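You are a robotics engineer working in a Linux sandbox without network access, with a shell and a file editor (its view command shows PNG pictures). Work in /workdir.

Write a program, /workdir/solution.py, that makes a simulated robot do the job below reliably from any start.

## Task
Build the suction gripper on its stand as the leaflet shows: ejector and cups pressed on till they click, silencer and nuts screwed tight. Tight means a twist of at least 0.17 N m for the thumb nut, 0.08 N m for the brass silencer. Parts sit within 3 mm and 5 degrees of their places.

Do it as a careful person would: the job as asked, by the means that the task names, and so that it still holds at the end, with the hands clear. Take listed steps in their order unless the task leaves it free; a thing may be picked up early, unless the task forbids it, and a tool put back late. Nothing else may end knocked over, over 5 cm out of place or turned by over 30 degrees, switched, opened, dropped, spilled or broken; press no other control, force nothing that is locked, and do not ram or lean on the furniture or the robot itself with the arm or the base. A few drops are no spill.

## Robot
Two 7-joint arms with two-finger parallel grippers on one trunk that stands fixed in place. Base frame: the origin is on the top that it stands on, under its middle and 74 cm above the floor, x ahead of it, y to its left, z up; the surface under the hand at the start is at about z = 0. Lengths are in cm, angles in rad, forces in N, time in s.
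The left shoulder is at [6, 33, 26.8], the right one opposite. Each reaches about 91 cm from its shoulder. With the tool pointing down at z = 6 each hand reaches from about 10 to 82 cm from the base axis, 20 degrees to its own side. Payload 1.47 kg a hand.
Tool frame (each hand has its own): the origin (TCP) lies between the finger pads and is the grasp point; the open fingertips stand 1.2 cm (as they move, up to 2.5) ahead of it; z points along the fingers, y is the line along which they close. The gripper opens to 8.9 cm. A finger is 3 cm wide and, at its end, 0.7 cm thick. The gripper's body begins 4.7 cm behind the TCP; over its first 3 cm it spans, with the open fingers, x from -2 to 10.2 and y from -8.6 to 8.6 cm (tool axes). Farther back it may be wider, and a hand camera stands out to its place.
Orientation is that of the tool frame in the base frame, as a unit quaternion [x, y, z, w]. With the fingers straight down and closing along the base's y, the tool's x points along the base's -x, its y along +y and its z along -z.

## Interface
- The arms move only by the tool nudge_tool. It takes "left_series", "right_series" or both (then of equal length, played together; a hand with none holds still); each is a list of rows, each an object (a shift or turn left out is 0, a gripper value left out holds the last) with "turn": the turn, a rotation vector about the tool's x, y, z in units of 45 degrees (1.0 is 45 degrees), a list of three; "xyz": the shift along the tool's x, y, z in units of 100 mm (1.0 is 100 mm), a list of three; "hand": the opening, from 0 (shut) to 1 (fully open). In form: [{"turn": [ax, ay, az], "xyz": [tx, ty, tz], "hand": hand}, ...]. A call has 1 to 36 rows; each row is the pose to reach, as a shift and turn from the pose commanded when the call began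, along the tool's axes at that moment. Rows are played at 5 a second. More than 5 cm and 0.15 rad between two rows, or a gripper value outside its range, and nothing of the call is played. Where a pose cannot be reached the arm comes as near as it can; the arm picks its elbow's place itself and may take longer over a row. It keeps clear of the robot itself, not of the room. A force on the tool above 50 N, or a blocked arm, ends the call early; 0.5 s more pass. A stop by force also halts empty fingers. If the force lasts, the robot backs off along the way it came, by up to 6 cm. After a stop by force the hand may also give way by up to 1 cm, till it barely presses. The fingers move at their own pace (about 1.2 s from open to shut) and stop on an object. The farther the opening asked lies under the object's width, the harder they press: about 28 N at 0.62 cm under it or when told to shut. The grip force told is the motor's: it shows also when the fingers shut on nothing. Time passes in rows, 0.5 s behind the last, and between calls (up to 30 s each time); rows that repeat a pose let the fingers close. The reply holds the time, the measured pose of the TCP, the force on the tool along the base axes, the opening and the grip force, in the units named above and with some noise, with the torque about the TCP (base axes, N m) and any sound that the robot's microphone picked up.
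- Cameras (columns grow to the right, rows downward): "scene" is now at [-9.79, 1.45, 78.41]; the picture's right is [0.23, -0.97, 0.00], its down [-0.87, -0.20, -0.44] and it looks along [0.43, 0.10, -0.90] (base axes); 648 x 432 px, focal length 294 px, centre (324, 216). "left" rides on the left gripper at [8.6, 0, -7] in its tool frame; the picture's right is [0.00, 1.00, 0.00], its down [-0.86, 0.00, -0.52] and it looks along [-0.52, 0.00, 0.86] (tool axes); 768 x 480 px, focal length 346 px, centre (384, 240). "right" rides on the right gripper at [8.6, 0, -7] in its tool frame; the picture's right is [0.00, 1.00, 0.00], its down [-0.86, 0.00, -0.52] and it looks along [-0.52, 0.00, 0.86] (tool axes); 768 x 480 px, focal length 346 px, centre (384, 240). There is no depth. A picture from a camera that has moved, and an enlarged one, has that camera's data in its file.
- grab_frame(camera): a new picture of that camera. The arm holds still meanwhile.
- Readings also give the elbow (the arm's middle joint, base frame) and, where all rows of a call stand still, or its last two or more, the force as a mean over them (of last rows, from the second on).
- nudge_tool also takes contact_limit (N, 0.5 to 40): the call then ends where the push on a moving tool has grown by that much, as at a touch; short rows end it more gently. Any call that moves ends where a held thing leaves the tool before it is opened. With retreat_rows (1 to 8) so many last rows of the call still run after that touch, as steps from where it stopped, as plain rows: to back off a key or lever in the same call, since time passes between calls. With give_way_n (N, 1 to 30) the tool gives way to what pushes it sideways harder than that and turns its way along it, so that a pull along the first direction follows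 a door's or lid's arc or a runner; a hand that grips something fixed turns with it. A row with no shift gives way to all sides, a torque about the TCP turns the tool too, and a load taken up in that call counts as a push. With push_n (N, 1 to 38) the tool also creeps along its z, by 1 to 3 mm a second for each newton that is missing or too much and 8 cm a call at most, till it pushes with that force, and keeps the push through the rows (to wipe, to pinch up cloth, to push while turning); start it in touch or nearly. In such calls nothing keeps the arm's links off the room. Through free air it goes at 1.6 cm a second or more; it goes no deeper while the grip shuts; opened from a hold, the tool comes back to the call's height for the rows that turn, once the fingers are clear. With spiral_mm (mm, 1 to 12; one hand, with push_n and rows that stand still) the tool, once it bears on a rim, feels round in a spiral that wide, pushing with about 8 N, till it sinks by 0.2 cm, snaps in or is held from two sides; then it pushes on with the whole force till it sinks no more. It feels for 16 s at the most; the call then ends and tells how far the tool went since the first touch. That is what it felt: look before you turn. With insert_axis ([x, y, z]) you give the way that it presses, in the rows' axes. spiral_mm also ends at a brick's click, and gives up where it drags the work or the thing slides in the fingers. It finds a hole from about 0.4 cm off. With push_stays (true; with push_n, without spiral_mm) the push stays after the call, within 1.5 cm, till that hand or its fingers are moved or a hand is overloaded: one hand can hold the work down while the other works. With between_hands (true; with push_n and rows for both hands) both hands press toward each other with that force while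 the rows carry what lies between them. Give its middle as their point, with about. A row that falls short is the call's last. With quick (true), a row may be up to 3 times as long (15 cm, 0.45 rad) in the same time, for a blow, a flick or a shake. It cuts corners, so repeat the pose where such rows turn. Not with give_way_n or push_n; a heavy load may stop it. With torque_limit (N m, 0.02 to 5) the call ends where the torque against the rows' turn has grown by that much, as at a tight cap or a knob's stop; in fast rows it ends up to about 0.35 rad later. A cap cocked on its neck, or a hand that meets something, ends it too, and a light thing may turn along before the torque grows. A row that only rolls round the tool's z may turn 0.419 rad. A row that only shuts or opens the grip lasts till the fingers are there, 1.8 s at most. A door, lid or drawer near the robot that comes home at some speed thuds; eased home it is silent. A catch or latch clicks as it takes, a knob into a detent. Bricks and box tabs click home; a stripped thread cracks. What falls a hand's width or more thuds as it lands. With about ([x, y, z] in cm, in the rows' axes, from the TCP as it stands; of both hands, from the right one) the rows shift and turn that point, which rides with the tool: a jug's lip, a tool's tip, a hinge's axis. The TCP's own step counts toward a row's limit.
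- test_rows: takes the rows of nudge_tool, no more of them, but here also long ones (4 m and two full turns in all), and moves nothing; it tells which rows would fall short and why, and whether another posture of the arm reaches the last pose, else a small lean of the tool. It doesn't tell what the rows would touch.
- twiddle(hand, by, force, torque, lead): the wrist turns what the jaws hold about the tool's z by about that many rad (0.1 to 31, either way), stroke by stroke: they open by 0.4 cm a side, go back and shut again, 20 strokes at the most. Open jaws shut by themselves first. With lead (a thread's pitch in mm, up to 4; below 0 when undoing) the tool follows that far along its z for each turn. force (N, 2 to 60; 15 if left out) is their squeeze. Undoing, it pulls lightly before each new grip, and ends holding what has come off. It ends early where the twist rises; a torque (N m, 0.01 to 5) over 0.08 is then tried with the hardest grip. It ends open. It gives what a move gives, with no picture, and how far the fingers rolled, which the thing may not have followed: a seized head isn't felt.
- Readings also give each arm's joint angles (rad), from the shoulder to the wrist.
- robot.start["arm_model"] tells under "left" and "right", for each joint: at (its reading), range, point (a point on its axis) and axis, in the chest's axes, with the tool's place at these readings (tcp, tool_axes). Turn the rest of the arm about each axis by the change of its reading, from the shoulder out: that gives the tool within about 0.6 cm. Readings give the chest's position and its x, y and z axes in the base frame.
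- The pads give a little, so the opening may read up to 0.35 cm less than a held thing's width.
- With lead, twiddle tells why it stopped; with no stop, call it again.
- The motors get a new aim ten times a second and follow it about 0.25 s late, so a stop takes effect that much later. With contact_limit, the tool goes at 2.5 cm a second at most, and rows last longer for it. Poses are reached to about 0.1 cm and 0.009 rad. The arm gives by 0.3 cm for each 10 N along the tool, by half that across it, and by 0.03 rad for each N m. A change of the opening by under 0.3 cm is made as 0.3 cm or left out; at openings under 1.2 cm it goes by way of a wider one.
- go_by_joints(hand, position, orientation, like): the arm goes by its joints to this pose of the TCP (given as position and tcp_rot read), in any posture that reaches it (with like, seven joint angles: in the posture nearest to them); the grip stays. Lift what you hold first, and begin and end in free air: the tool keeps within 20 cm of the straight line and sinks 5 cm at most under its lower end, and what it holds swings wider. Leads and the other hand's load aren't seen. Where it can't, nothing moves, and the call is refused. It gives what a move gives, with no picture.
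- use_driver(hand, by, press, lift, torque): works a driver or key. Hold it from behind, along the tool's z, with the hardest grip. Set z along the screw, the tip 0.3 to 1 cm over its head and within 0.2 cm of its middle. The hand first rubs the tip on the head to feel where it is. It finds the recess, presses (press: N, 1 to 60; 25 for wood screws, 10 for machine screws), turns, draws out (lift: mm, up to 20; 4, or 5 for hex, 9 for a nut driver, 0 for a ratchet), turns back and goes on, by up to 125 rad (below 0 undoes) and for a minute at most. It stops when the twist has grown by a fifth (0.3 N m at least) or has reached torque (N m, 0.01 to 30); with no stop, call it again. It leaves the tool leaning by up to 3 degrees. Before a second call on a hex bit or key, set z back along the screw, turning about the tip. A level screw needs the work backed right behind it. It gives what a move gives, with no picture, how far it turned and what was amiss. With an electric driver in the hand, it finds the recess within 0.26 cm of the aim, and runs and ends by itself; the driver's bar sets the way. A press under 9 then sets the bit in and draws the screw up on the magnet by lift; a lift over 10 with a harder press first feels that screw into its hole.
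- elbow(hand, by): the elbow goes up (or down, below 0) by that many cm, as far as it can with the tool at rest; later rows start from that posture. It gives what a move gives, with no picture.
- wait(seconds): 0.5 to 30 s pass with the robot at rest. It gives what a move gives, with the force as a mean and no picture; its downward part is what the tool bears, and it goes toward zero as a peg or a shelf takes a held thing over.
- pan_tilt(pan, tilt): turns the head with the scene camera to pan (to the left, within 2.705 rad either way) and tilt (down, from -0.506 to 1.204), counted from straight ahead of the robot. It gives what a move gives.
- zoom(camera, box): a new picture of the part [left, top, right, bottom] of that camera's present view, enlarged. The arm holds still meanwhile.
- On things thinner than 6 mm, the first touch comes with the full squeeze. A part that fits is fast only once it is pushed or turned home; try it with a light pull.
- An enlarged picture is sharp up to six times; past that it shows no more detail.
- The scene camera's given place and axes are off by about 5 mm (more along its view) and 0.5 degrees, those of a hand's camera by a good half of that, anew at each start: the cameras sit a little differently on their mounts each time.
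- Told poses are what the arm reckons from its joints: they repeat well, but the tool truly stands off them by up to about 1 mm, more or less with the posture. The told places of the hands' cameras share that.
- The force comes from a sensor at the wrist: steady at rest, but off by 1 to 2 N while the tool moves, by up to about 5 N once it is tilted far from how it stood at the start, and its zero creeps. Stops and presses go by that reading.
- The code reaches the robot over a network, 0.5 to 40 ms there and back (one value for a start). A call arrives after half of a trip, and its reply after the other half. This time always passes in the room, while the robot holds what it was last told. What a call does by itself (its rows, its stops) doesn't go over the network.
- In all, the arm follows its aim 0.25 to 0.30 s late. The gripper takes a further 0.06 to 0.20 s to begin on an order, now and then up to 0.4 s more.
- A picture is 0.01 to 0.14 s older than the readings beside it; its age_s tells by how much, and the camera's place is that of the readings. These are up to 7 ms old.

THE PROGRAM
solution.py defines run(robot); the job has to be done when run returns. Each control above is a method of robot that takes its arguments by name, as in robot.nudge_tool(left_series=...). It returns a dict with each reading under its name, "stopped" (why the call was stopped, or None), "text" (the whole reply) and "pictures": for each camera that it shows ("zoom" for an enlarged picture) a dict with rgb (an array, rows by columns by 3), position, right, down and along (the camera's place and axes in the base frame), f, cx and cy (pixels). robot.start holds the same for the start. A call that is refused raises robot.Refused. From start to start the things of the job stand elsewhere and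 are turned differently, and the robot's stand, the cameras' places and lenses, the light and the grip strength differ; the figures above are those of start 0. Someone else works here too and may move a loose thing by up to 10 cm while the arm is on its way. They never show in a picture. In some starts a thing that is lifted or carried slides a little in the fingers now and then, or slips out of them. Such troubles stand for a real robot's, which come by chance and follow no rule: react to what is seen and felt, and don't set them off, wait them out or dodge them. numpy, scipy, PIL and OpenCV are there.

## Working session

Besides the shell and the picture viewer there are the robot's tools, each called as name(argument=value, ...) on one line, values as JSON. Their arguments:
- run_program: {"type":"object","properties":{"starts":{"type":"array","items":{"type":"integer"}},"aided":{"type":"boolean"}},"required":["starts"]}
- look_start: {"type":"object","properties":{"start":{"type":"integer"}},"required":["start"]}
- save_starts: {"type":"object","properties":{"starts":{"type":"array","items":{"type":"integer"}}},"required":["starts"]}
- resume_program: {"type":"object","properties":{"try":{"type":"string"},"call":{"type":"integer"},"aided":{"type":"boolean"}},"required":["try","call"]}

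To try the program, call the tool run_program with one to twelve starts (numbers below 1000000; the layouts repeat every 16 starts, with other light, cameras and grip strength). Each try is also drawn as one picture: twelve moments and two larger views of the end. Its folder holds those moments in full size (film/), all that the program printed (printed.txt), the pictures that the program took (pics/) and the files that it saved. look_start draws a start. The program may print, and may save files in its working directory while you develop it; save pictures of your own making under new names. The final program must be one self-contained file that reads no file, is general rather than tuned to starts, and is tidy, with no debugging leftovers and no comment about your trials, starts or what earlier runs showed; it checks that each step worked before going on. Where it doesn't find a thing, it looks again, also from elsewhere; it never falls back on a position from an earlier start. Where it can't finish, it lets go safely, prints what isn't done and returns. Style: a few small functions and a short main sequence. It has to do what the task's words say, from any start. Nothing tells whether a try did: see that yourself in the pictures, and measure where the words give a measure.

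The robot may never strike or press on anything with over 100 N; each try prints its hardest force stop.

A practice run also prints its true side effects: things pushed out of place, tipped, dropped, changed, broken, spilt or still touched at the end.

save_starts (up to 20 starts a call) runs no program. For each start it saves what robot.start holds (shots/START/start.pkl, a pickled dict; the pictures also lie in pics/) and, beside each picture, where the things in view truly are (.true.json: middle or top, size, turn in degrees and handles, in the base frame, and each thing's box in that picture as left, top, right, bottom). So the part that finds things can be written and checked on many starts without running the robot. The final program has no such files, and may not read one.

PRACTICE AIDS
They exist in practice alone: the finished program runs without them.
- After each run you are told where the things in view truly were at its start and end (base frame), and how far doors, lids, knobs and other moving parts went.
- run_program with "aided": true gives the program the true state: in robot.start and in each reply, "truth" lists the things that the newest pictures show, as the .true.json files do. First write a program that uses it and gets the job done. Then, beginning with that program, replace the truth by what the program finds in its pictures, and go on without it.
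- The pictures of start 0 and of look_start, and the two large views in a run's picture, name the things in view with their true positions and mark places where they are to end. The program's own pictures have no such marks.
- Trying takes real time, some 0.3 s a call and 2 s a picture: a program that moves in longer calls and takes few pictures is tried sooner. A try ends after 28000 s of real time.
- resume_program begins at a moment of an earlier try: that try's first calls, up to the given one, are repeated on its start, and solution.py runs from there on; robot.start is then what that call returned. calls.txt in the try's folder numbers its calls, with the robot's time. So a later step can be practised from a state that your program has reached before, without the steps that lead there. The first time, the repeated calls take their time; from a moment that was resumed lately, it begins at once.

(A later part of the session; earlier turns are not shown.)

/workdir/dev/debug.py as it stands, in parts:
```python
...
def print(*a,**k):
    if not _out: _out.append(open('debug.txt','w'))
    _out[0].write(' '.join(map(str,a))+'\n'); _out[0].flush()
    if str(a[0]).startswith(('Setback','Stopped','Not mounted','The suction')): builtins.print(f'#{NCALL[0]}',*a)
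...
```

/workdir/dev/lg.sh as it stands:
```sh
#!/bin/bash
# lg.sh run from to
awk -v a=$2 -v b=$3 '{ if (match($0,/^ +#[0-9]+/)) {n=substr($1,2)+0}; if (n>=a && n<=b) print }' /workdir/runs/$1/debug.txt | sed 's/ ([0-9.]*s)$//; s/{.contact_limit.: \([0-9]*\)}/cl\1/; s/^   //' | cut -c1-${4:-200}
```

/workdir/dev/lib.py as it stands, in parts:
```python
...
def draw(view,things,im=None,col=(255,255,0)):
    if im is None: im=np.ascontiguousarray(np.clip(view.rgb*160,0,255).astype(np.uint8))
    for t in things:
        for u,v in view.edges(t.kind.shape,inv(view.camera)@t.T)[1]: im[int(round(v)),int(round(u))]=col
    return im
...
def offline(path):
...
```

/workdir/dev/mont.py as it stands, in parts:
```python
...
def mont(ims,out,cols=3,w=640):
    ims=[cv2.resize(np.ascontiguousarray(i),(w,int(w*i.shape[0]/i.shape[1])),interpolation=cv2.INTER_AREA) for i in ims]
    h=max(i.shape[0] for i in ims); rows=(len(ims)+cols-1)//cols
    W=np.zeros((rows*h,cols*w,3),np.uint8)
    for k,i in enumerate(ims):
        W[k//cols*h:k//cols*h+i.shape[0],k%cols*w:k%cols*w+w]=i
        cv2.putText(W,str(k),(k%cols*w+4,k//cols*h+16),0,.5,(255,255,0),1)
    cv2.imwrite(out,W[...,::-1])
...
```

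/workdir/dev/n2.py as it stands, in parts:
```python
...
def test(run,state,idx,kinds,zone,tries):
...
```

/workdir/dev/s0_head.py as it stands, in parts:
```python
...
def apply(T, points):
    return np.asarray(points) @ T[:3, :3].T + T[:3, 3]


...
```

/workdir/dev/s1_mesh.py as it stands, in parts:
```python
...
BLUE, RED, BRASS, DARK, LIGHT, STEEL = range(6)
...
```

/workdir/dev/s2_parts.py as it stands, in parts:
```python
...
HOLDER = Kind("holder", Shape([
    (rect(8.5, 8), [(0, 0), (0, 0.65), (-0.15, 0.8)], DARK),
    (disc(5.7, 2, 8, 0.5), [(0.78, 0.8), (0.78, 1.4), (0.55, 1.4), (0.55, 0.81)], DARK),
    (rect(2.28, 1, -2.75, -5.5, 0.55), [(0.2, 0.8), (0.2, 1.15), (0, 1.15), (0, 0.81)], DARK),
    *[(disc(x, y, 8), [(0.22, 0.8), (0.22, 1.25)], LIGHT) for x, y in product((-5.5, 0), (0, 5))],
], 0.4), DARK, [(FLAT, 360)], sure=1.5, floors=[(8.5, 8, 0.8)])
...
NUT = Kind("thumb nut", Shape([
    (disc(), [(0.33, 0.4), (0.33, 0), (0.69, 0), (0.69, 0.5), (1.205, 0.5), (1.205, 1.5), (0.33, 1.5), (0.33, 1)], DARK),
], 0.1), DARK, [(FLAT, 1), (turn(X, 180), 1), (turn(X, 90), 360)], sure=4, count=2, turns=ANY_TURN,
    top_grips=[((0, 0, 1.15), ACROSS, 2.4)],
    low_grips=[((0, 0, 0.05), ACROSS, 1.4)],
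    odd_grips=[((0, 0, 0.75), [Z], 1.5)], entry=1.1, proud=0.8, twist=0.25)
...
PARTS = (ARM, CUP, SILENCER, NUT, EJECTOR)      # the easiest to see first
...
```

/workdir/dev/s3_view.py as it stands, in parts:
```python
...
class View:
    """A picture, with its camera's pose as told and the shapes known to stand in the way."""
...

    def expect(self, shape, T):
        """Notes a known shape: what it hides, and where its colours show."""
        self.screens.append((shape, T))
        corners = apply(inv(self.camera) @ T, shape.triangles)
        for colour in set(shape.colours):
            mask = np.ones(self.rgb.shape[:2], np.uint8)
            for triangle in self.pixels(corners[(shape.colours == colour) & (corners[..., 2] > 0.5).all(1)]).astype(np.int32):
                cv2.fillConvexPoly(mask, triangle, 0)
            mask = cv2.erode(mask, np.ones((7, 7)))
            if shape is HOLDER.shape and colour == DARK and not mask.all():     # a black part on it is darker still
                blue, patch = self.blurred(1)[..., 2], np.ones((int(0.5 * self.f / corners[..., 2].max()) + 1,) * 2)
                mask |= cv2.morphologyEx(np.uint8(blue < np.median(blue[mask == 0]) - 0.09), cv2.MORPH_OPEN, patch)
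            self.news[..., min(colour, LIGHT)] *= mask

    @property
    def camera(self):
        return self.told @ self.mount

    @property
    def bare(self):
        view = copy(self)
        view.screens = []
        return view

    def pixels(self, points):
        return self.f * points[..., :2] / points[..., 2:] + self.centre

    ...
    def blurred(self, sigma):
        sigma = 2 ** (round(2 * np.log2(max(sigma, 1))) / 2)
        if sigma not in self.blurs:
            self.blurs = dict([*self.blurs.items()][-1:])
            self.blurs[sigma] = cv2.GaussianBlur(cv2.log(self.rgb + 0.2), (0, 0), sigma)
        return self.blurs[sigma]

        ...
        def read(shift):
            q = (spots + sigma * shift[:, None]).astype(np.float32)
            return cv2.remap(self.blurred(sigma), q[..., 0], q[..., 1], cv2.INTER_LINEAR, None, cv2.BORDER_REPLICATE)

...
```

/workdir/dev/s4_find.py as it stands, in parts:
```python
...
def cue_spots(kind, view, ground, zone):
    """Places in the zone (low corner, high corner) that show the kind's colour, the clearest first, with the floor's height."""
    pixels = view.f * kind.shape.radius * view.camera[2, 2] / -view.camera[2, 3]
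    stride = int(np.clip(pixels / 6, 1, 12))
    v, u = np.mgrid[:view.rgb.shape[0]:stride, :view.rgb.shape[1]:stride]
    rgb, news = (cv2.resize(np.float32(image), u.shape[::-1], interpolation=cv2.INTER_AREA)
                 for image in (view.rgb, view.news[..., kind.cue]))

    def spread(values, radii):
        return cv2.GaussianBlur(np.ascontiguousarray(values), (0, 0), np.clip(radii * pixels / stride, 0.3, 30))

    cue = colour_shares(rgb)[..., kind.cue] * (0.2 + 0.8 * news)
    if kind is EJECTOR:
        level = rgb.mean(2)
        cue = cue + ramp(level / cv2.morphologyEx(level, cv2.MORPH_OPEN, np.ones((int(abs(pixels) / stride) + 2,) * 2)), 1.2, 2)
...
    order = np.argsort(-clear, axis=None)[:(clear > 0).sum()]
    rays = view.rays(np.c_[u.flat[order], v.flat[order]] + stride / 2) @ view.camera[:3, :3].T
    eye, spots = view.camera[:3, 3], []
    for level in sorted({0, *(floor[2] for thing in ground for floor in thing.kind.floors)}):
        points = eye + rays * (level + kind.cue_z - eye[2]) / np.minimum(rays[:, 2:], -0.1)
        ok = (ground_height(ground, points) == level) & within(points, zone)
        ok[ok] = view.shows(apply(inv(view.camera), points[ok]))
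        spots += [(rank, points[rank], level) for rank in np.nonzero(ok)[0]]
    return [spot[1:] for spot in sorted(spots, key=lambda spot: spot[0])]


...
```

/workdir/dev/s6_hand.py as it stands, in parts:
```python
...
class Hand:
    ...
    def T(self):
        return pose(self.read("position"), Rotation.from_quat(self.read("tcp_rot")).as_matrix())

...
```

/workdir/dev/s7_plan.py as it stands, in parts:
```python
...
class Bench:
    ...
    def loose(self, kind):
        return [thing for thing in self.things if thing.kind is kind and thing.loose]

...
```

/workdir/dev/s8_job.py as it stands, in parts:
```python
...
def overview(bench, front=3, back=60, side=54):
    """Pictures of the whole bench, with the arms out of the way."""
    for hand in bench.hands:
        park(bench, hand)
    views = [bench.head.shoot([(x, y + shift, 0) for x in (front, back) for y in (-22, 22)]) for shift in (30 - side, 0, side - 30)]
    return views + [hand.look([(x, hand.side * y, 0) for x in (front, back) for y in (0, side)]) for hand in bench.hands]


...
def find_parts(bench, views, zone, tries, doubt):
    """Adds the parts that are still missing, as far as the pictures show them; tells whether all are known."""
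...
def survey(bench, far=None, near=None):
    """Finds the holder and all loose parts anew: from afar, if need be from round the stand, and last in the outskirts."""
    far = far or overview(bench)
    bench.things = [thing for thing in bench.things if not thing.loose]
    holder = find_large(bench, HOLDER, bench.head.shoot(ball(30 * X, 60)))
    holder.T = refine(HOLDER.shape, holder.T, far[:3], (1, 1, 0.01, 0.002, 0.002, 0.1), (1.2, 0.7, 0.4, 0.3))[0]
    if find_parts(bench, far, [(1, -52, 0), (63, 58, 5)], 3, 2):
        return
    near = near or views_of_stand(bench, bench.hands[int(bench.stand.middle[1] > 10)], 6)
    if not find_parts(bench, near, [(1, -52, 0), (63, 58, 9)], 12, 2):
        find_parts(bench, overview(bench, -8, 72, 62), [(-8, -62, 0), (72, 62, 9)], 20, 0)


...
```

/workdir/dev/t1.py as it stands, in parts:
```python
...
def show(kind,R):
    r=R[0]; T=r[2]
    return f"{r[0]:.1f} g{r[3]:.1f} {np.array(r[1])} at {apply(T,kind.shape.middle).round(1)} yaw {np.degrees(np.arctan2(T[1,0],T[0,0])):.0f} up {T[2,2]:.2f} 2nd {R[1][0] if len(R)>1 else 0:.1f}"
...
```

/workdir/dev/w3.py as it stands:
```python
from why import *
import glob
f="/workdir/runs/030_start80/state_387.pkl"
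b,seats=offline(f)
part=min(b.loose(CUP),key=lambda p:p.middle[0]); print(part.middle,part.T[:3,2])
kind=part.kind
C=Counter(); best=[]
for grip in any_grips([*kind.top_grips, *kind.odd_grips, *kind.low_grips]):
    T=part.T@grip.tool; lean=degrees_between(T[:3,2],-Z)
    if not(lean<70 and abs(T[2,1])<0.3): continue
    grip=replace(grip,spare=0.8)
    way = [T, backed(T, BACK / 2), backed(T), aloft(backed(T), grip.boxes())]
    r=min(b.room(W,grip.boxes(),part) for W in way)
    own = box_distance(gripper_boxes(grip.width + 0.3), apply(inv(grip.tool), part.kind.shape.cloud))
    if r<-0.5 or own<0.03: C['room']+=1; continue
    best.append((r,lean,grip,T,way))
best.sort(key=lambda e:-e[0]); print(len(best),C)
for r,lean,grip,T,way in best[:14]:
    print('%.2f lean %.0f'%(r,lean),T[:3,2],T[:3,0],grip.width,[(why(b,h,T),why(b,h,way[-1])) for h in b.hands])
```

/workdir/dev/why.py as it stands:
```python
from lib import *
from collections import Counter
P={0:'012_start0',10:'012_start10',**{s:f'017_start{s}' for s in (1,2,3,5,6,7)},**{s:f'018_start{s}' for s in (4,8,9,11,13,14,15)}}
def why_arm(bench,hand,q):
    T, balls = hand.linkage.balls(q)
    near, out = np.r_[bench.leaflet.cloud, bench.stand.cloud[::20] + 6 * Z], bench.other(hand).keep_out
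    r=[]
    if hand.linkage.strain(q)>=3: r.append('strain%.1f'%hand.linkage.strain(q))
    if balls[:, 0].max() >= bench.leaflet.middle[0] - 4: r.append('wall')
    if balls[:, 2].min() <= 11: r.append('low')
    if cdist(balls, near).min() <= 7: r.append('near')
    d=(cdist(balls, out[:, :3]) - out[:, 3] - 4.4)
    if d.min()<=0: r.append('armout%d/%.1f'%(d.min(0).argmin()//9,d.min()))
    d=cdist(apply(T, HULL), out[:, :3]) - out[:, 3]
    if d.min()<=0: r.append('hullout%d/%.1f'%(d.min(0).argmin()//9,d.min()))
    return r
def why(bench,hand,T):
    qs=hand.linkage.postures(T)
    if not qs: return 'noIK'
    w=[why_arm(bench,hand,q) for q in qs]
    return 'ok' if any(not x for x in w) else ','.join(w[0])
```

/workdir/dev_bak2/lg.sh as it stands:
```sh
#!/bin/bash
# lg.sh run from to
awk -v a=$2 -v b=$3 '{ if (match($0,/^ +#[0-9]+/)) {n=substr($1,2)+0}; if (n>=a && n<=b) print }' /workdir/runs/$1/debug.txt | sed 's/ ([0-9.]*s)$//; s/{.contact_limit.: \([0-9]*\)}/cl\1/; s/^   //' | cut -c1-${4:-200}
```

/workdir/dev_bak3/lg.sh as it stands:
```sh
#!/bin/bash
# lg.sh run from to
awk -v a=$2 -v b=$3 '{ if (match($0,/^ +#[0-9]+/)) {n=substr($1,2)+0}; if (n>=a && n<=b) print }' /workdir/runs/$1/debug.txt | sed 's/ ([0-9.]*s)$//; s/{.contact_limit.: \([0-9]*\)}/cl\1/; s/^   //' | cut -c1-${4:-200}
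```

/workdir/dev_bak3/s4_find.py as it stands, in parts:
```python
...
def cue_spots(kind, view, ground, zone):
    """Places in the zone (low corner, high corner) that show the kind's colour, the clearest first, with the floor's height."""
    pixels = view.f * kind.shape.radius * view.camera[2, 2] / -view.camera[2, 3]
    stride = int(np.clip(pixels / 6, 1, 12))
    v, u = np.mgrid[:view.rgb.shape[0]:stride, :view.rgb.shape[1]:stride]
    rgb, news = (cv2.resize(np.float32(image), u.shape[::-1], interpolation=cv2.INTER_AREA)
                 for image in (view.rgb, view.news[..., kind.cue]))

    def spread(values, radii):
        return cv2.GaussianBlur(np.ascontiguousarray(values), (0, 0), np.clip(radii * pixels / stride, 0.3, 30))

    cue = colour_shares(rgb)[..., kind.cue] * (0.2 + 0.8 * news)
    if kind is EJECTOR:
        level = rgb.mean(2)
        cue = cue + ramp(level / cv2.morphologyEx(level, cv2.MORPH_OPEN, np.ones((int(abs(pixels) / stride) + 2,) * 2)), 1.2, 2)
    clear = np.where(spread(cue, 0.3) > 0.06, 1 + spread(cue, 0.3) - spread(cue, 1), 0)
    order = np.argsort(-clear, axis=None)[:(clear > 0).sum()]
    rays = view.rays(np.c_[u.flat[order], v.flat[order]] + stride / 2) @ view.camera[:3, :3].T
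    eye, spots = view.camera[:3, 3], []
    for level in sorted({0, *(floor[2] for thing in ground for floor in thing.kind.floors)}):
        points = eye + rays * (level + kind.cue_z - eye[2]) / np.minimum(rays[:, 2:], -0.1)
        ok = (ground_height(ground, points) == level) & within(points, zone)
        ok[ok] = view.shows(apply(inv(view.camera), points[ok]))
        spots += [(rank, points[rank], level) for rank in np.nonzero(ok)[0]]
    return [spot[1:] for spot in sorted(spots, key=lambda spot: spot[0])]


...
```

View /workdir/pics/m.png

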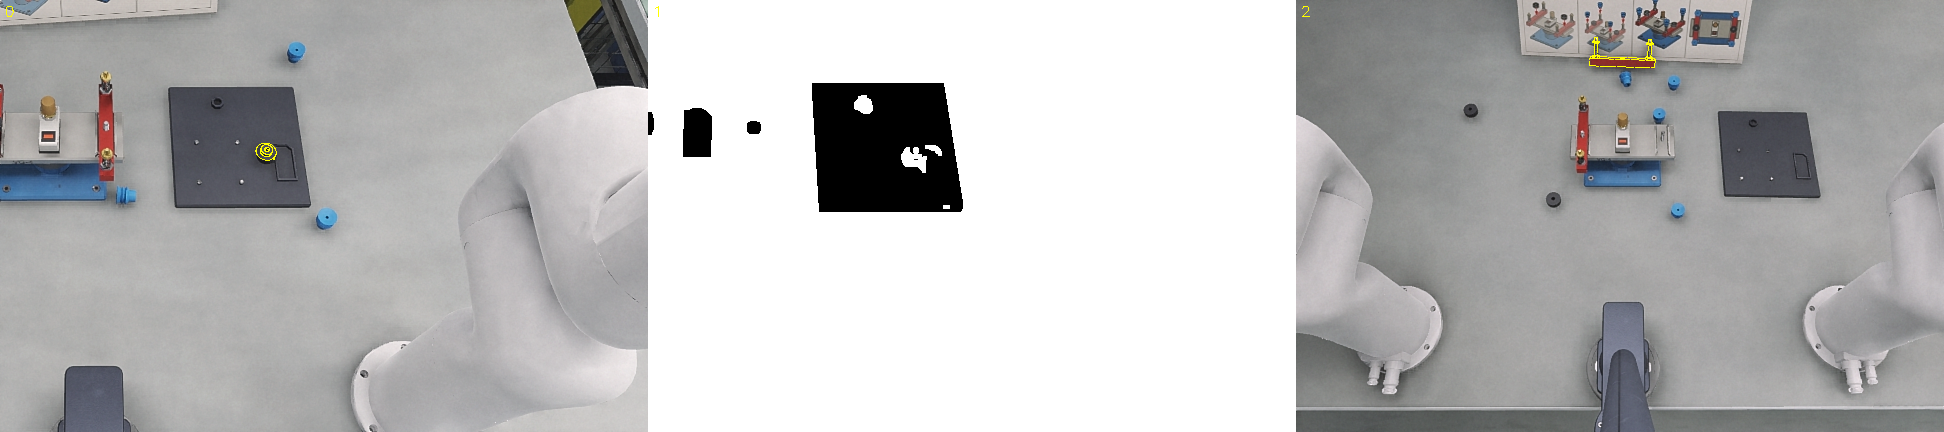

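```bash
cd /workdir/dev; cat > n3.py <<'EOF'
from lib import *
seen={}
for d in sorted(glob.glob('/workdir/runs/0[23]*_start*')):
    if os.path.exists(d+'/log.pkl') and os.path.exists(d+'/state_0.pkl'): seen[int(d.split('start')[1])%16]=d
ims=[]
for k in sorted(seen):
    p=pickle.load(open(seen[k]+'/log.pkl','rb'))[0]; v=View(p,np.ones(3))
    x,y=np.meshgrid(np.arange(90,-20,-.5),np.arange(90,-90,-.5),indexing='ij')
    uv=v.pixels(apply(inv(v.told),np.stack([x,y,0*x],-1))).astype(np.float32)
    im=cv2.remap(p['rgb'],uv[...,0],uv[...,1],1)
    cv2.rectangle(im,(int((90-58)*2),int((90-63)*2)),(int((90+52)*2),int((90-1)*2)),(255,255,0),1); ims.append(im)
print(sorted(seen)); mont(ims,'/workdir/pics/m.png',4,360)
EOF
OMP_NUM_THREADS=1 timeout 560 python n3.py;  OMP_NUM_THREADS=1 timeout 500 python w3.py
```

```text
[0, 1, 2, 3, 4, 5, 6, 7, 8, 9, 10, 11, 12, 13, 14, 15]
[ 9.5  26.22  1.07] [-0.74  0.67  0.03]
30 Counter({'room': 1860})
0.09 lean 15 [ 0.16  0.21 -0.97] [ 0.74 -0.67 -0.03] 1.4 [('noIK', 'ok'), ('hullout1/-2.4', 'hullout2/-2.3')]
0.08 lean 45 [ 0.46  0.54 -0.71] [0.49 0.51 0.71] 2.2 [('noIK', 'ok'), ('hullout1/-4.2', 'hullout1/-0.5')]
0.04 lean 45 [ 0.46  0.54 -0.71] [-0.49 -0.51 -0.71] 2.2 [('noIK', 'ok'), ('hullout1/-4.4', 'hullout1/-0.8')]
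0.04 lean 45 [ 0.46  0.54 -0.71] [0.49 0.51 0.71] 2.2 [('noIK', 'ok'), ('hullout1/-4.4', 'hullout1/-0.9')]
0.02 lean 17 [-0.21  0.19 -0.96] [ 0.71 -0.65 -0.29] 2.2 [('noIK', 'ok'), ('hullout1/-2.8', 'hullout2/-1.6')]
0.01 lean 45 [ 0.46  0.54 -0.71] [-0.49 -0.51 -0.71] 2.2 [('noIK', 'ok'), ('hullout1/-4.5', 'hullout1/-0.9')]
0.01 lean 45 [ 0.46  0.54 -0.71] [0.49 0.51 0.71] 2.2 [('noIK', 'ok'), ('hullout1/-4.5', 'hullout1/-1.0')]
-0.07 lean 45 [ 0.46  0.54 -0.71] [-0.49 -0.51 -0.71] 2.2 [('noIK', 'ok'), ('hullout1/-4.5', 'hullout1/-1.0')]
-0.07 lean 45 [ 0.46  0.54 -0.71] [0.49 0.51 0.71] 2.2 [('noIK', 'ok'), ('hullout1/-4.5', 'hullout1/-1.0')]
-0.10 lean 60 [ 0.57  0.65 -0.5 ] [0.35 0.35 0.87] 2.2 [('noIK', 'noIK'), ('armout3/-0.5,hullout1/-4.1', 'hullout3/-0.3')]
-0.10 lean 60 [ 0.57  0.65 -0.5 ] [0.35 0.35 0.87] 2.2 [('noIK', 'noIK'), ('armout3/-0.6,hullout1/-4.1', 'hullout3/-0.4')]
-0.10 lean 32 [-0.39  0.35 -0.85] [ 0.63 -0.57 -0.52] 2.2 [('noIK', 'ok'), ('hullout1/-3.6', 'hullout1/-0.0')]
-0.10 lean 32 [-0.39  0.35 -0.85] [ 0.63 -0.57 -0.52] 2.2 [('noIK', 'ok'), ('hullout1/-3.6', 'ok')]
-0.10 lean 32 [-0.39  0.35 -0.85] [ 0.63 -0.57 -0.52] 2.2 [('noIK', 'ok'), ('hullout1/-3.5', 'ok')]
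```

View /workdir/pics/m.png

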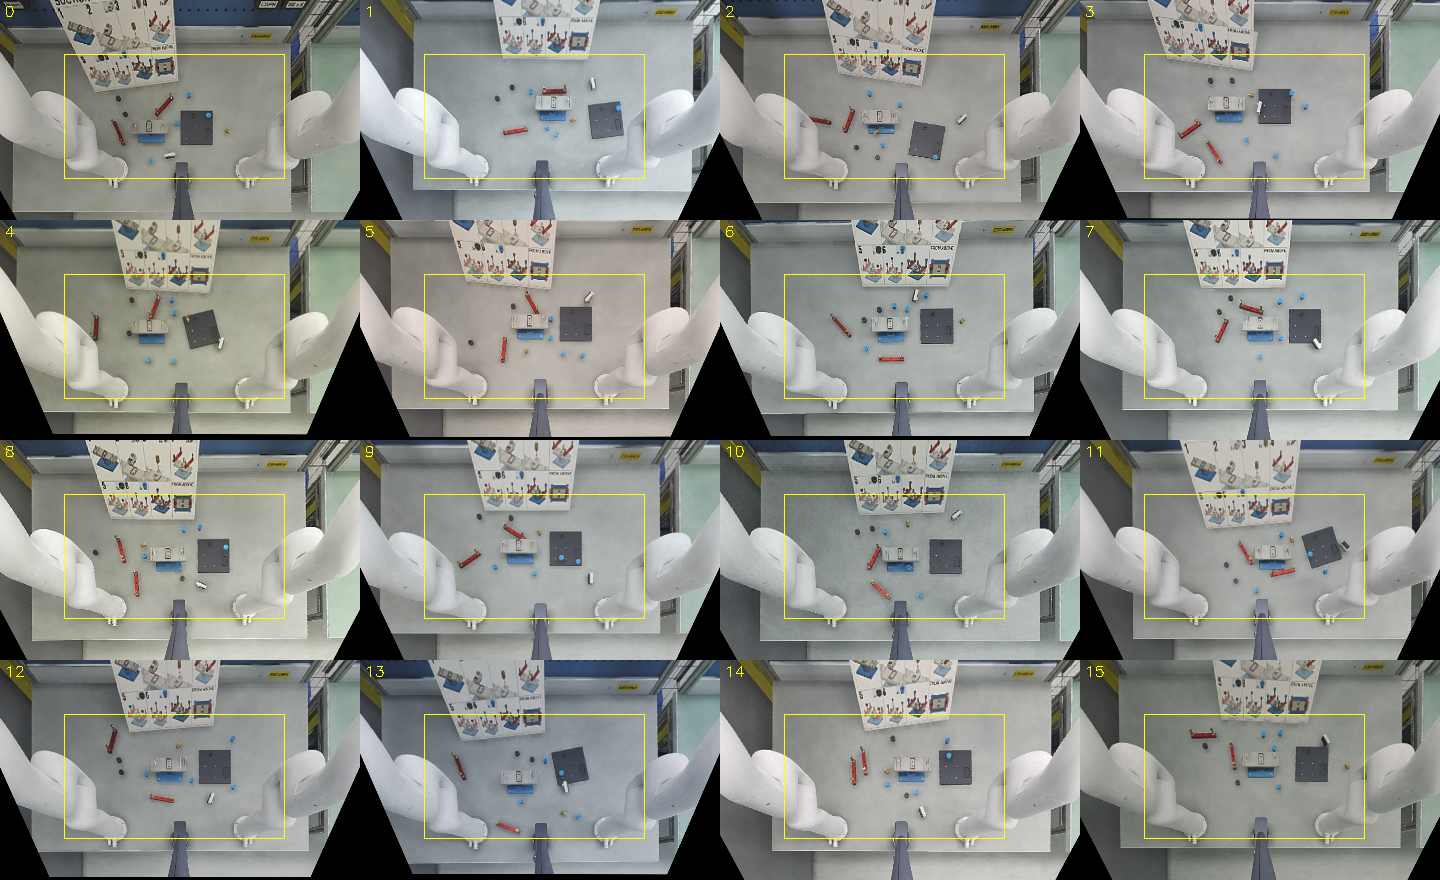

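```bash
cd /workdir/dev; python - <<'EOF'
def sub(f,a,b):
    s=open(f).read(); assert s.count(a)==1,(f,a,s.count(a)); open(f,'w').write(s.replace(a,b))
s=open('s3_view.py').read(); a=s.index('    def expect('); b=s.index('    @property\n    def camera')
s=s[:a]+'''    def outside(self, triangles):
        """A mask that is 0 on and round the triangles (camera frame)."""
        mask = np.ones(self.rgb.shape[:2], np.uint8)
        for triangle in self.pixels(triangles[(triangles[..., 2] > 0.5).all(1)]).astype(np.int32):
            cv2.fillConvexPoly(mask, triangle, 0)
        return cv2.erode(mask, np.ones((7, 7)))

    def expect(self, shape, T):
        """Notes a known shape: what it hides, and where its colours show."""
        self.screens.append((shape, T))
        triangles = apply(inv(self.camera) @ T, shape.triangles)
        for colour in set(shape.colours):
            mask = self.outside(triangles[shape.colours == colour])
            if shape is HOLDER.shape and colour == DARK and not mask.all():     # a black part on its plate is darker still
                blue, patch = self.blurred(1)[..., 2], np.ones((int(0.5 * self.f / triangles[..., 2].max()) + 1,) * 2)
                darker = cv2.morphologyEx(np.uint8(blue < np.median(blue[mask == 0]) - 0.09), cv2.MORPH_OPEN, patch)
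                mask |= darker & self.outside(triangles[shape.triangles[..., 2].max(1) > 1])
            self.news[..., min(colour, LIGHT)] *= mask

'''+s[b:]; open('s3_view.py','w').write(s)
sub('s4_find.py','''    small = spread(cue, 2) < (0.33 if kind in PARTS else np.inf)
    clear = np.where(small & (spread(cue, 0.3) > 0.06), 1 + spread(cue, 0.3) - spread(cue, 1), 0)
''','''    clear = np.where(spread(cue, 0.3) > 0.06, 1 + spread(cue, 0.3) - spread(cue, 1), 0)
''')
sub('s8_job.py','''        find_parts(bench, overview(bench, -8, 72, 62), [(-8, -62, 0), (72, 62, 9)], 20, 0)
''','''        top = bench.stand.T[:3, 3] + np.array([(-36, -65, 0), (38, 65, 9)])
        find_parts(bench, overview(bench, -4, 72, 62), np.clip(top, (-4, -62, 0), (72, 62, 9)), 20, 0)
''')
EOF
cat > n4.py <<'EOF'
from n2 import *
Z1=[(1, -52, 0), (63, 58, 5)]
test('030_start76',379,range(112,117),[NUT],Z1,4)
test('030_start76',379,range(122,125),[NUT],[(-1, -60, 0), (72, 62, 9)],21)
for d in sorted(glob.glob('/workdir/runs/02[27]_start*')+glob.glob('/workdir/runs/030_*')):
    st=sorted(int(s.split('_')[-1][:-4]) for s in glob.glob(d+'/state_*.pkl'))[1]
    b,_=offline(f'{d}/state_{st}.pkl'); m=b.loose(HOLDER)[0].middle
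    test(d.split('/')[-1],st,range(1,6),[NUT],[m-(9,9,1),m+(9,9,4)],4)
EOF
OMP_NUM_THREADS=1 timeout 560 python n4.py | cut -c1-170
```

```text
030_start76 range(112, 117) thumb nut 5.0 [ 35.  -20.7   1.5] t0; 2.4 [58.1 25.   1.2] t90; 2.3 [12.6  0.9  1.2] t90; 2.2 [10.2  0.9  1.2] t90; 2.0 [37.3 12.   1.2] t90 4
030_start76 range(122, 125) thumb nut 4.4 [ 34.7 -20.5   1.6] t180; 0.1 [44.6 -1.5  1.2] t90 5s
022_start51 range(1, 6) thumb nut 3.2 [33. -1.  2.] t90; 2.3 [36.1 -1.4  2. ] t90; 1.8 [34.6 -1.4  2. ] t90; 0.0 [38.1  0.1  2. ] t90 2s
022_start52 range(1, 6) thumb nut 3.9 [41.  -1.4  2. ] t90; 3.3 [39.1 -1.9  2. ] t90 1s
022_start53 range(1, 6) thumb nut 1.6 [ 29.4 -10.2   2. ] t90 1s
022_start54 range(1, 6) thumb nut 1.9 [ 41.8 -10.2   2. ] t91; 0.0 [ 29.2 -10.3   2. ] t90 1s
022_start57 range(1, 6) thumb nut  2s
022_start60 range(1, 6) thumb nut 2.4 [ 43.1 -10.1   2. ] t89; 2.3 [ 41.5 -10.3   2. ] t90; 2.0 [ 39.8 -10.1   2. ] t91; 1.8 [ 29.  -10.2   2. ] t90 2s
022_start62 range(1, 6) thumb nut 3.6 [ 43.8 -20.6   1.6] t0; 3.4 [ 43.8 -22.6   1.6] t0; 3.3 [ 40.7 -20.6   1.6] t0; 2.1 [ 42.6 -19.2   2. ] t91 2s
022_start63 range(1, 6) thumb nut 6.2 [ 45.6 -31.3   1.2] t90 2s
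027_start64 range(1, 6) thumb nut  2s
027_start65 range(1, 6) thumb nut 3.3 [ 33.9 -34.6   2. ] t90; 2.6 [ 36.1 -35.3   2. ] t90 2s
027_start66 range(1, 6) thumb nut  2s
027_start68 range(1, 6) thumb nut 3.4 [40.5 -1.5  2. ] t90 2s
027_start69 range(1, 6) thumb nut 1.2 [ 43.1 -10.1   2. ] t91; 1.1 [ 29.  -10.2   2. ] t90 2s
027_start70 range(1, 6) thumb nut 1.9 [ 43.2 -10.2   2. ] t90 2s
027_start72 range(1, 6) thumb nut 1.4 [ 38.1 -10.2   2. ] t90; 1.4 [ 24.1 -10.2   2. ] t90 2s
027_start73 range(1, 6) thumb nut  2s
030_start74 range(1, 6) thumb nut 4.4 [ 38.3 -15.    2. ] t91; 3.3 [ 36.9 -15.3   1.5] t0; 2.8 [ 38.6 -22.8   2. ] t90 3s
030_start75 range(1, 6) thumb nut 4.9 [ 36.7 -40.2   1.2] t90 2s
030_start76 range(1, 6) thumb nut 1.3 [ 29.  -10.3   2. ] t90 2s
030_start77 range(1, 6) thumb nut 3.0 [ 28.2 -12.9   1.2] t90 2s
030_start78 range(1, 6) thumb nut 3.7 [ 43.2 -22.4   1.6] t0; 3.7 [ 43.3 -20.6   1.5] t0; 2.8 [ 40.4 -20.8   2. ] t90 2s
030_start79 range(1, 6) thumb nut 5.3 [ 45.8 -31.2   1.2] t90 2s
030_start80 range(1, 6) thumb nut  2s
030_start81 range(1, 6) thumb nut 3.6 [ 34.  -34.2   1.6] t0; 2.4 [ 35.2 -23.1   2. ] t90 2s
```

```bash
cd /workdir/dev; cat > n5.py <<'EOF'
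import n2
from n2 import *
Z1=[(1, -52, 0), (63, 58, 5)]
def mk(mode):
    def expect(self, shape, T):
        self.screens.append((shape, T))
        triangles = apply(inv(self.camera) @ T, shape.triangles)
        for colour in set(shape.colours):
            mask = self.outside(triangles[shape.colours == colour])
            if mode and shape is HOLDER.shape and colour == DARK and not mask.all():
                cm=self.f / triangles[..., 2].max()
                blue = self.blurred(1)[..., 2]
                darker = blue < np.minimum(np.median(blue[mask == 0]), cv2.morphologyEx(blue,cv2.MORPH_CLOSE,np.ones((int(3.5*cm),)*2))) - 0.09
                darker = cv2.morphologyEx(np.uint8(darker), cv2.MORPH_OPEN, np.ones((int(0.5*cm)+1,)*2))
                z=shape.triangles[..., 2]
                mask |= darker & self.outside(triangles[(z.max(1) > 1)|(z.min(1)<0.7)&(z.max(1)>0.1)])
            self.news[..., min(colour, LIGHT)] *= mask
    return expect
R=[]
for mode in (0,1):
    View.expect=mk(mode)
    test('030_start76',379,range(112,117),[NUT],Z1,4)
    test('030_start76',379,range(122,125),[NUT],[(-1, -60, 0), (72, 62, 9)],21)
    for d in ('022_start51','022_start52','022_start62','027_start65','027_start68','030_start74','030_start78','030_start81'):
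        d='/workdir/runs/'+d
        st=sorted(int(s.split('_')[-1][:-4]) for s in glob.glob(d+'/state_*.pkl'))[1]
        b,_=offline(f'{d}/state_{st}.pkl'); m=b.loose(HOLDER)[0].middle
        b,V,r=test(d.split('/')[-1],st,range(1,6),[NUT],[m-(9,9,1),m+(9,9,4)],4)
        if mode and d[-2:] in('52','74','78'):
            for v in V:
                if (v.news[...,DARK]==0).sum()>8000 and len(R)<6: R.append(draw(v,[t for s,t in r[:1]]+b.loose(HOLDER)))
mont(R,'/workdir/pics/m.png',3,648)
EOF
OMP_NUM_THREADS=1 timeout 560 python n5.py | cut -c1-170
```

```text
030_start76 range(112, 117) thumb nut 2.4 [58.1 25.   1.2] t90; 2.3 [12.6  0.9  1.2] t90; 2.2 [10.2  0.9  1.2] t90; 2.0 [37.3 12.   1.2] t90; 0.8 [47.5 -0.   1.2] t90 3s
030_start76 range(122, 125) thumb nut 0.1 [44.6 -1.5  1.2] t90 7s
022_start51 range(1, 6) thumb nut  2s
022_start52 range(1, 6) thumb nut  2s
022_start62 range(1, 6) thumb nut  2s
027_start65 range(1, 6) thumb nut  2s
027_start68 range(1, 6) thumb nut  2s
030_start74 range(1, 6) thumb nut  2s
030_start78 range(1, 6) thumb nut  2s
030_start81 range(1, 6) thumb nut  2s
030_start76 range(112, 117) thumb nut 5.0 [ 35.  -20.7   1.5] t0; 2.4 [58.1 25.   1.2] t90; 2.3 [12.6  0.9  1.2] t90; 2.2 [10.2  0.9  1.2] t90; 2.0 [37.3 12.   1.2] t90 4
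030_start76 range(122, 125) thumb nut 4.4 [ 35.  -20.7   1.6] t0; 0.1 [44.6 -1.5  1.2] t90 8s
022_start51 range(1, 6) thumb nut 3.2 [33. -1.  2.] t90; 2.3 [35.  -2.1  2. ] t90; 0.8 [37.2 -1.   2. ] t90 2s
022_start52 range(1, 6) thumb nut 2.4 [41.  -1.4  2. ] t90 2s
022_start62 range(1, 6) thumb nut 2.9 [ 43.3 -22.3   2. ] t90 1s
027_start65 range(1, 6) thumb nut  1s
027_start68 range(1, 6) thumb nut 2.8 [41.  -1.4  2. ] t90 2s
030_start74 range(1, 6) thumb nut  2s
030_start78 range(1, 6) thumb nut 3.5 [ 43.2 -22.2   1.6] t0 2s
030_start81 range(1, 6) thumb nut 2.6 [ 33.9 -34.8   1.6] t0 2s
```

```bash
cd /workdir/dev; python - <<'EOF'
s=open('s3_view.py').read(); a=s.index('    def expect('); b=s.index('    @property\n    def camera')
s=s[:a]+'''    def dark_spots(self, area, cm):
        """A mask of the spots, 0.5 to 3.5 cm wide at cm pixels to the cm, that are darker than the area."""
        blue = self.blurred(1)[..., 2]
        round_about = cv2.morphologyEx(blue, cv2.MORPH_CLOSE, np.ones((int(3.5 * cm) + 1,) * 2))
        darker = blue < np.minimum(np.median(blue[area]), round_about) - 0.09
        return cv2.morphologyEx(np.uint8(darker), cv2.MORPH_OPEN, np.ones((int(0.5 * cm) + 1,) * 2))

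    def expect(self, shape, T):
        """Notes a known shape: what it hides, and where its colours show."""
        self.screens.append((shape, T))
        triangles = apply(inv(self.camera) @ T, shape.triangles)
        for colour in set(shape.colours):
            mask = self.outside(triangles[shape.colours == colour])
            if shape is HOLDER.shape and colour == DARK and not mask.all():     # a black part on its plate stays news
                rims = np.ptp(shape.triangles[..., 2], axis=1) > 0.2
                mask |= self.dark_spots(mask == 0, self.f / triangles[..., 2].max()) & self.outside(triangles[rims])
            self.news[..., min(colour, LIGHT)] *= mask

'''+s[b:]; open('s3_view.py','w').write(s)
EOF
OMP_NUM_THREADS=1 timeout 560 python n4.py | cut -c1-120 | awk '$7>2.5 || $8>2.5 || $6>2.5'; for r in "030_start75 88 97" "030_start75 205 224" "030_start76 290 299" "030_start77 366 379" "030_start81 134 143"; do echo "-- $r"; ./lg.sh $r 170 | grep -v "find: holder"; done
```

```text
030_start76 range(112, 117) thumb nut 5.0 [ 35.  -20.7   1.5] t0; 2.4 [58.1 25.   1.2] t90; 2.3 [12.6  0.9  1.2] t90; 2.
030_start76 range(122, 125) thumb nut 4.4 [ 35.  -20.7   1.6] t0; 0.1 [44.6 -1.5  1.2] t90 8s
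022_start51 range(1, 6) thumb nut 3.2 [33. -1.  2.] t90; 2.3 [35.  -2.1  2. ] t90; 0.8 [37.2 -1.   2. ] t90 3s
022_start52 range(1, 6) thumb nut 3.0 [41.  -1.4  2. ] t90 2s
022_start53 range(1, 6) thumb nut 1.6 [ 29.4 -10.2   2. ] t90 2s
022_start54 range(1, 6) thumb nut 1.7 [ 41.7 -10.2   2. ] t91 2s
022_start57 range(1, 6) thumb nut  2s
022_start60 range(1, 6) thumb nut 1.8 [ 29.  -10.2   2. ] t90 2s
022_start62 range(1, 6) thumb nut 3.3 [ 40.7 -20.6   1.6] t0; 2.9 [ 43.3 -22.3   2. ] t90 2s
022_start63 range(1, 6) thumb nut 5.4 [ 45.6 -31.3   1.2] t90 2s
027_start66 range(1, 6) thumb nut  2s
027_start68 range(1, 6) thumb nut 3.1 [41.  -1.4  2. ] t90 2s
027_start69 range(1, 6) thumb nut 1.2 [ 43.1 -10.1   2. ] t91; 1.1 [ 29.  -10.2   2. ] t90 2s
027_start70 range(1, 6) thumb nut 1.9 [ 43.2 -10.2   2. ] t90 2s
027_start72 range(1, 6) thumb nut 1.4 [ 38.1 -10.2   2. ] t90; 1.4 [ 24.1 -10.2   2. ] t90 2s
027_start73 range(1, 6) thumb nut  2s
030_start74 range(1, 6) thumb nut  2s
030_start75 range(1, 6) thumb nut 5.0 [ 36.3 -40.1   1.2] t90 2s
030_start76 range(1, 6) thumb nut 1.3 [ 29.  -10.3   2. ] t90 2s
030_start77 range(1, 6) thumb nut  2s
030_start78 range(1, 6) thumb nut 3.5 [ 43.2 -22.4   1.6] t0; 2.8 [ 40.4 -20.8   2. ] t90 2s
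030_start79 range(1, 6) thumb nut 4.9 [ 46.5 -30.8   1.2] t90 2s
030_start80 range(1, 6) thumb nut  2s
030_start81 range(1, 6) thumb nut 2.7 [ 33.9 -34.8   1.6] t0 2s
-- 030_start75 88 97
#88 246s go_by r  p[40.74, -14.16, 27.98] F[-0.2, 0.3, 0.8] gap 3.4/0.0  
#89 247s go_by r  p[40.78, -14.2, 18.0] F[-0.2, 0.3, 0.2] gap 3.4/0.0  
#90 252s nudge r cl8 p[40.78, -14.22, 9.72] F[-0.2, 0.5, 0.2] gap 4.8/0.0  
find: silencer 8.1 [ 39.1 -14.7   0.8] t90
look_at: True [ 40.47 -14.32   0.8 ] yaw -72.7 tilt 90.2 pic 27
#92 254s nudge r  p[40.71, -14.21, 7.7] F[-0.3, 0.3, 0.5] gap 2.8/0.1  
#93 257s nudge r cl5 p[40.76, -14.24, 2.81] F[-0.2, 0.5, 0.5] gap 2.8/0.0  
#94 259s nudge r  p[40.75, -14.24, 2.81] F[-0.2, 0.4, 0.6] gap 0.0/22.6  
#95 260s nudge r  p[40.75, -14.24, 2.8] F[-0.4, 0.5, 0.5] gap 2.8/0.0  
#96 262s nudge r  p[40.75, -14.27, 9.78] F[-0.1, 0.5, 0.2] gap 2.8/0.0  
Setback: the fingers missed the silencer.
#97 264s nudge r  p[40.74, -14.22, 17.98] F[-0.3, 0.4, 0.6] gap 2.8/0.2  
-- 030_start75 205 224
#205 680s go_by l  p[30.28, 9.26, 39.28] F[-0.6, 1.2, -2.5] gap 3.0/0.0  
#206 681s nudge l  p[30.3, 7.13, 37.17] F[-0.5, 1.0, -2.4] gap 3.33/0.1  
#208 682s nudge l  p[30.31, 5.67, 35.67] F[-0.9, 1.2, -2.8] gap 3.33/0.0  
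#209 685s nudge l cl5 p[30.28, 2.2, 32.22] F[-0.7, 0.8, -2.7] gap 3.33/0.0  
#210 687s nudge l  p[30.28, 2.19, 32.22] F[-0.7, 0.7, -2.6] gap 1.6/27.2  
#211 688s nudge r  p[34.43, -0.93, 31.93] F[-0.1, -0.2, 0.5] gap 2.55/0.0  
#212 691s nudge r  p[34.53, -7.89, 39.13] F[-0.1, -0.1, 0.2] gap 2.55/0.0  
#213 694s go_by r  p[36.02, -46.03, 60.07] F[0.3, 0.3, 1.0] gap 2.55/0.2  
#214 698s go_by l  p[31.58, 1.36, 18.64] F[-0.7, 0.5, -1.3] gap 1.6/27.9  
#215 700s nudge l cl8 p[31.45, 1.4, 13.3] F[-0.8, 0.5, -1.4] gap 1.6/27.5  
check_hold: cup arm [ 0.   -0.01 -0.02] [ 1.1 -9.2 -0.7] share 0.33 score 1.1 pic 60
seat_as_seen: [-0.06  0.02  0.02] [-0.   0.   0.5] share 0.45 score 3.3 pic 60
#217 704s nudge l  p[31.65, 1.32, 11.87] F[0.0, 0.1, -1.6] gap 1.6/27.7  
#218 705s nudge l  p[31.51, 1.43, 11.89] F[0.9, -0.8, 0.5] gap 1.6/28.0  
#219 706s nudge l  p[31.52, 1.44, 11.88] F[1.4, 0.5, 2.5] gap 1.6/28.2  
#220 707s nudge l  p[31.51, 1.37, 11.87] F[0.6, 2.5, 5.5] gap 1.6/28.1  
#221 708s nudge l cl4 p[31.48, 1.4, 11.88] F[-0.3, 0.6, 0.1] gap 1.6/27.3 stopped in row 3 (left hand): TOUCH 
#222 721s nudge l {'push_n': 8, 'spiral_mm': 4} p[31.93, 1.43, 9.62] F[-1.1, -0.2, -1.0] gap 1.6/28.2 stopped in row 3 (left hand): it sank and bears again, or is held fr
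check_hold: cup arm [ 0.04 -0.01 -0.06] [ 0.   0.5 -0.4] share 0.32 score 1.0 pic 61
lower: False off [0.45 0.   0.55]
Setback: the cup arm cannot be brought to its seat.
#224 724s nudge l  p[32.9, 1.34, 16.53] F[-0.4, 0.0, -2.0] gap 1.6/28.1  
-- 030_start76 290 299
#290 889s go_by r  p[36.47, -1.33, 32.36] F[-0.3, -0.5, -0.9] gap 1.4/28.1  
check_hold: cup arm [0.01 0.06 0.02] [  0.  -11.6  -1.2] share 0.33 score 1.6 pic 86
#292 892s nudge r  p[36.89, -1.03, 31.89] F[-0.5, -0.6, -1.1] gap 1.4/27.6  
#293 895s go_by l  p[32.49, 9.51, 38.96] F[-0.3, -0.2, -0.7] gap 4.56/0.1  
#294 897s nudge l  p[32.35, 7.43, 36.81] F[-0.3, -0.1, -0.6] gap 3.16/0.0  
#296 898s nudge l  p[32.34, 6.05, 35.38] F[-0.4, -0.1, -0.9] gap 3.16/0.0  
#297 901s nudge l cl5 p[32.43, 2.79, 32.17] F[-0.2, 0.8, -1.1] gap 3.21/0.5 stopped in row 4 (left hand): TOUCH 
#298 902s nudge l  p[32.29, 7.48, 36.8] F[-0.4, -0.1, -0.7] gap 3.16/0.0  
Setback: the fingers met something on the way to the cup arm.
#299 906s go_by l  p[35.97, 46.0, 59.98] F[-0.5, 0.1, 0.1] gap 3.16/0.1  
-- 030_start77 366 379
#366 1310s nudge r  p[34.86, 3.53, 18.06] F[-0.5, 0.8, 0.2] gap 3.46/0.1  
look_on_seat: [ 0.04  0.03 -0.05] [ 0.1 -0.   0. ] share 0.60 score 7.7 pic 89
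===== mount suction cup cpu 261s
#368 1319s go_by r  p[36.05, -46.03, 60.02] F[-0.1, 0.6, 0.0] gap 3.46/0.0  
#369 1323s go_by l  p[12.52, -18.53, 17.93] F[0.5, -0.3, -0.6] gap 3.38/0.0  
#370 1327s nudge l cl8 p[12.56, -18.48, 10.81] F[0.4, -0.1, -0.2] gap 5.18/0.1  
find: suction cup 8.0 [ 12.7 -18.8   1.1] t0
look_at: True [ 12.69 -18.76  -0.  ] yaw 0.2 tilt 0.3 pic 90
#372 1330s nudge l  p[12.65, -18.74, 8.84] F[0.4, -0.3, -0.3] gap 3.82/0.0  
#373 1333s nudge l cl5 p[12.75, -18.69, 3.78] F[0.5, 0.0, -0.1] gap 3.82/0.0  
#374 1334s nudge l  p[12.75, -18.7, 3.8] F[0.3, -0.1, 0.5] gap 1.48/27.8  
#375 1338s nudge l  p[12.76, -18.68, 19.32] F[0.9, -0.6, -0.2] gap 1.48/28.2  
#376 1340s go_by l  p[24.94, 3.73, 19.27] F[0.7, -0.4, -0.5] gap 0.83/15.1  
#377 1342s nudge l cl8 p[24.93, 3.65, 16.65] F[0.2, -0.5, -0.5] gap 0.72/25.9  
check_hold TROUBLE the suction cup sits askew in the fingers
Setback: the suction cup sits askew in the fingers.
#379 1346s nudge l  p[24.91, 3.66, 19.33] F[1.0, -0.6, 0.1] gap 0.72/26.3  
-- 030_start81 134 143
#134 385s nudge r  p[14.92, 3.46, 17.94] F[0.4, 0.2, 0.2] gap 3.08/0.1  
#135 389s go_by r  p[15.17, 4.75, 17.95] F[0.5, 0.1, 0.0] gap 3.08/0.0  
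#136 393s nudge r cl8 p[15.12, 4.74, 9.88] F[0.5, 0.3, 0.4] gap 4.88/0.1  
find: silencer 9.4 [15.   3.   0.8] t90
look_at: True [15.05  4.37  0.8 ] yaw -3.9 tilt 89.8 pic 39
#138 395s nudge r  p[15.02, 4.74, 7.89] F[-0.2, 0.2, 0.2] gap 3.48/0.1  
#139 398s nudge r cl5 p[15.1, 4.66, 2.92] F[0.4, 0.3, 0.4] gap 3.48/0.1  
#140 400s nudge r  p[15.1, 4.66, 2.92] F[0.4, 0.3, 0.4] gap 0.0/22.8  
#141 402s nudge r  p[15.1, 4.66, 2.92] F[0.4, 0.4, 0.3] gap 3.48/0.2  
#142 403s nudge r  p[15.09, 4.67, 9.93] F[0.4, 0.0, 0.2] gap 3.48/0.1  
Setback: the fingers missed the silencer.
#143 405s nudge r  p[15.13, 4.72, 17.94] F[0.3, 0.3, 0.1] gap 3.48/0.1  
```

```bash
cd /workdir/dev; cat ff.py; grep "find: silencer" /workdir/runs/030_start75/debug.txt | head -5;  grep "find: silencer" /workdir/runs/030_start81/debug.txt | head -8; python ff.py 030_start75 "60 61"; cp /workdir/pics/m.png /workdir/pics/m1.png;  python ff.py 030_start76 "86 87"; python -c "
import cv2,numpy as np
a=cv2.imread('/workdir/pics/m1.png');b=cv2.imread('/workdir/pics/m.png');w=max(a.shape[1],b.shape[1])
cv2.imwrite('/workdir/pics/m.png',np.vstack([np.pad(i,((0,0),(0,w-i.shape[1]),(0,0))) for i in (a,b)]))"
```

```text
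# ff.py run pic : draws the fits on that picture
from lib import *
run,pics=sys.argv[1],[int(a) for a in sys.argv[2].split()]
L=pickle.load(open(f'/workdir/runs/{run}/log.pkl','rb')); F=pickle.load(open(f'/workdir/runs/{run}/fits.pkl','rb'))
K={k.name:k for k in (*PARTS,STAND,HOLDER,LEAFLET,POST)}
ims=[]
for n in pics:
    p=L[n]; 
    for f in F['fits']:
        if f['pic']==n:
            v=View(p,F['white'][p['hand']],f['mount'])
            im=np.ascontiguousarray(np.clip(v.rgb*200,0,255).astype(np.uint8))
            for T,col in ((f['T'],(0,255,0)),(f['res'][0],(255,255,0))):
                for u,w in v.edges(K[f['kind']].shape,inv(v.camera)@T)[1]: cv2.circle(im,(int(round(u)),int(round(w))),1,col,-1)
            ims.append(im); print(n,f['kind'],f['res'][1:])
    ims.append(np.ascontiguousarray(p['rgb']))
h=480; ims=[cv2.resize(i,(768,480)) for i in ims]
while len(ims)%2: ims.append(0*ims[0])
out=np.vstack([np.hstack(ims[i:i+2]) for i in range(0,len(ims),2)])
cv2.imwrite('/workdir/pics/m.png',out[...,::-1])
find: silencer 5.3 [ 39.2 -14.6   0.8] t90 (3.6s)
find: silencer 5.4 [ 39.2 -14.7   0.8] t90 (3.1s)
find: silencer 8.1 [ 39.1 -14.7   0.8] t90 (1.3s)
find: silencer 4.8 [ 31.3 -17.8   0.8] t90 (2.9s)
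find: silencer 7.7 [ 31.3 -17.9   0.8] t90 (0.9s)
find: silencer 4.7 [ 29.9 -15.3   0.8] t90 (3.4s)
find: silencer 4.5 [ 29.9 -15.3   0.8] t90 (3.4s)
find: silencer 8.4 [ 29.9 -15.4   0.8] t90 (1.3s)
find: silencer 5.0 [ 22.  -10.9   0.8] t90 (3.1s)
find: silencer 8.9 [ 21.8 -11.1   0.8] t90 (1.4s)
find: silencer 9.4 [15.   3.   0.8] t90 (1.0s)
find: silencer 4.6 [9.2 8.  0.8] t90 (2.5s)
find: silencer 8.6 [9.2 7.8 0.8] t90 (1.1s)
60 cup arm (np.float64(0.3338190548128943), np.float64(1.1338319859693935))
60 stand (np.float64(0.4530225130741773), np.float64(3.3193422096159324))
61 cup arm (np.float64(0.3165353189957158), np.float64(1.0471141454843638))
86 cup arm (np.float64(0.32700936305641415), np.float64(1.6285024366201108))
87 cup arm (np.float64(0.12028463944752338), np.float64(-0.7885907070016516))
```

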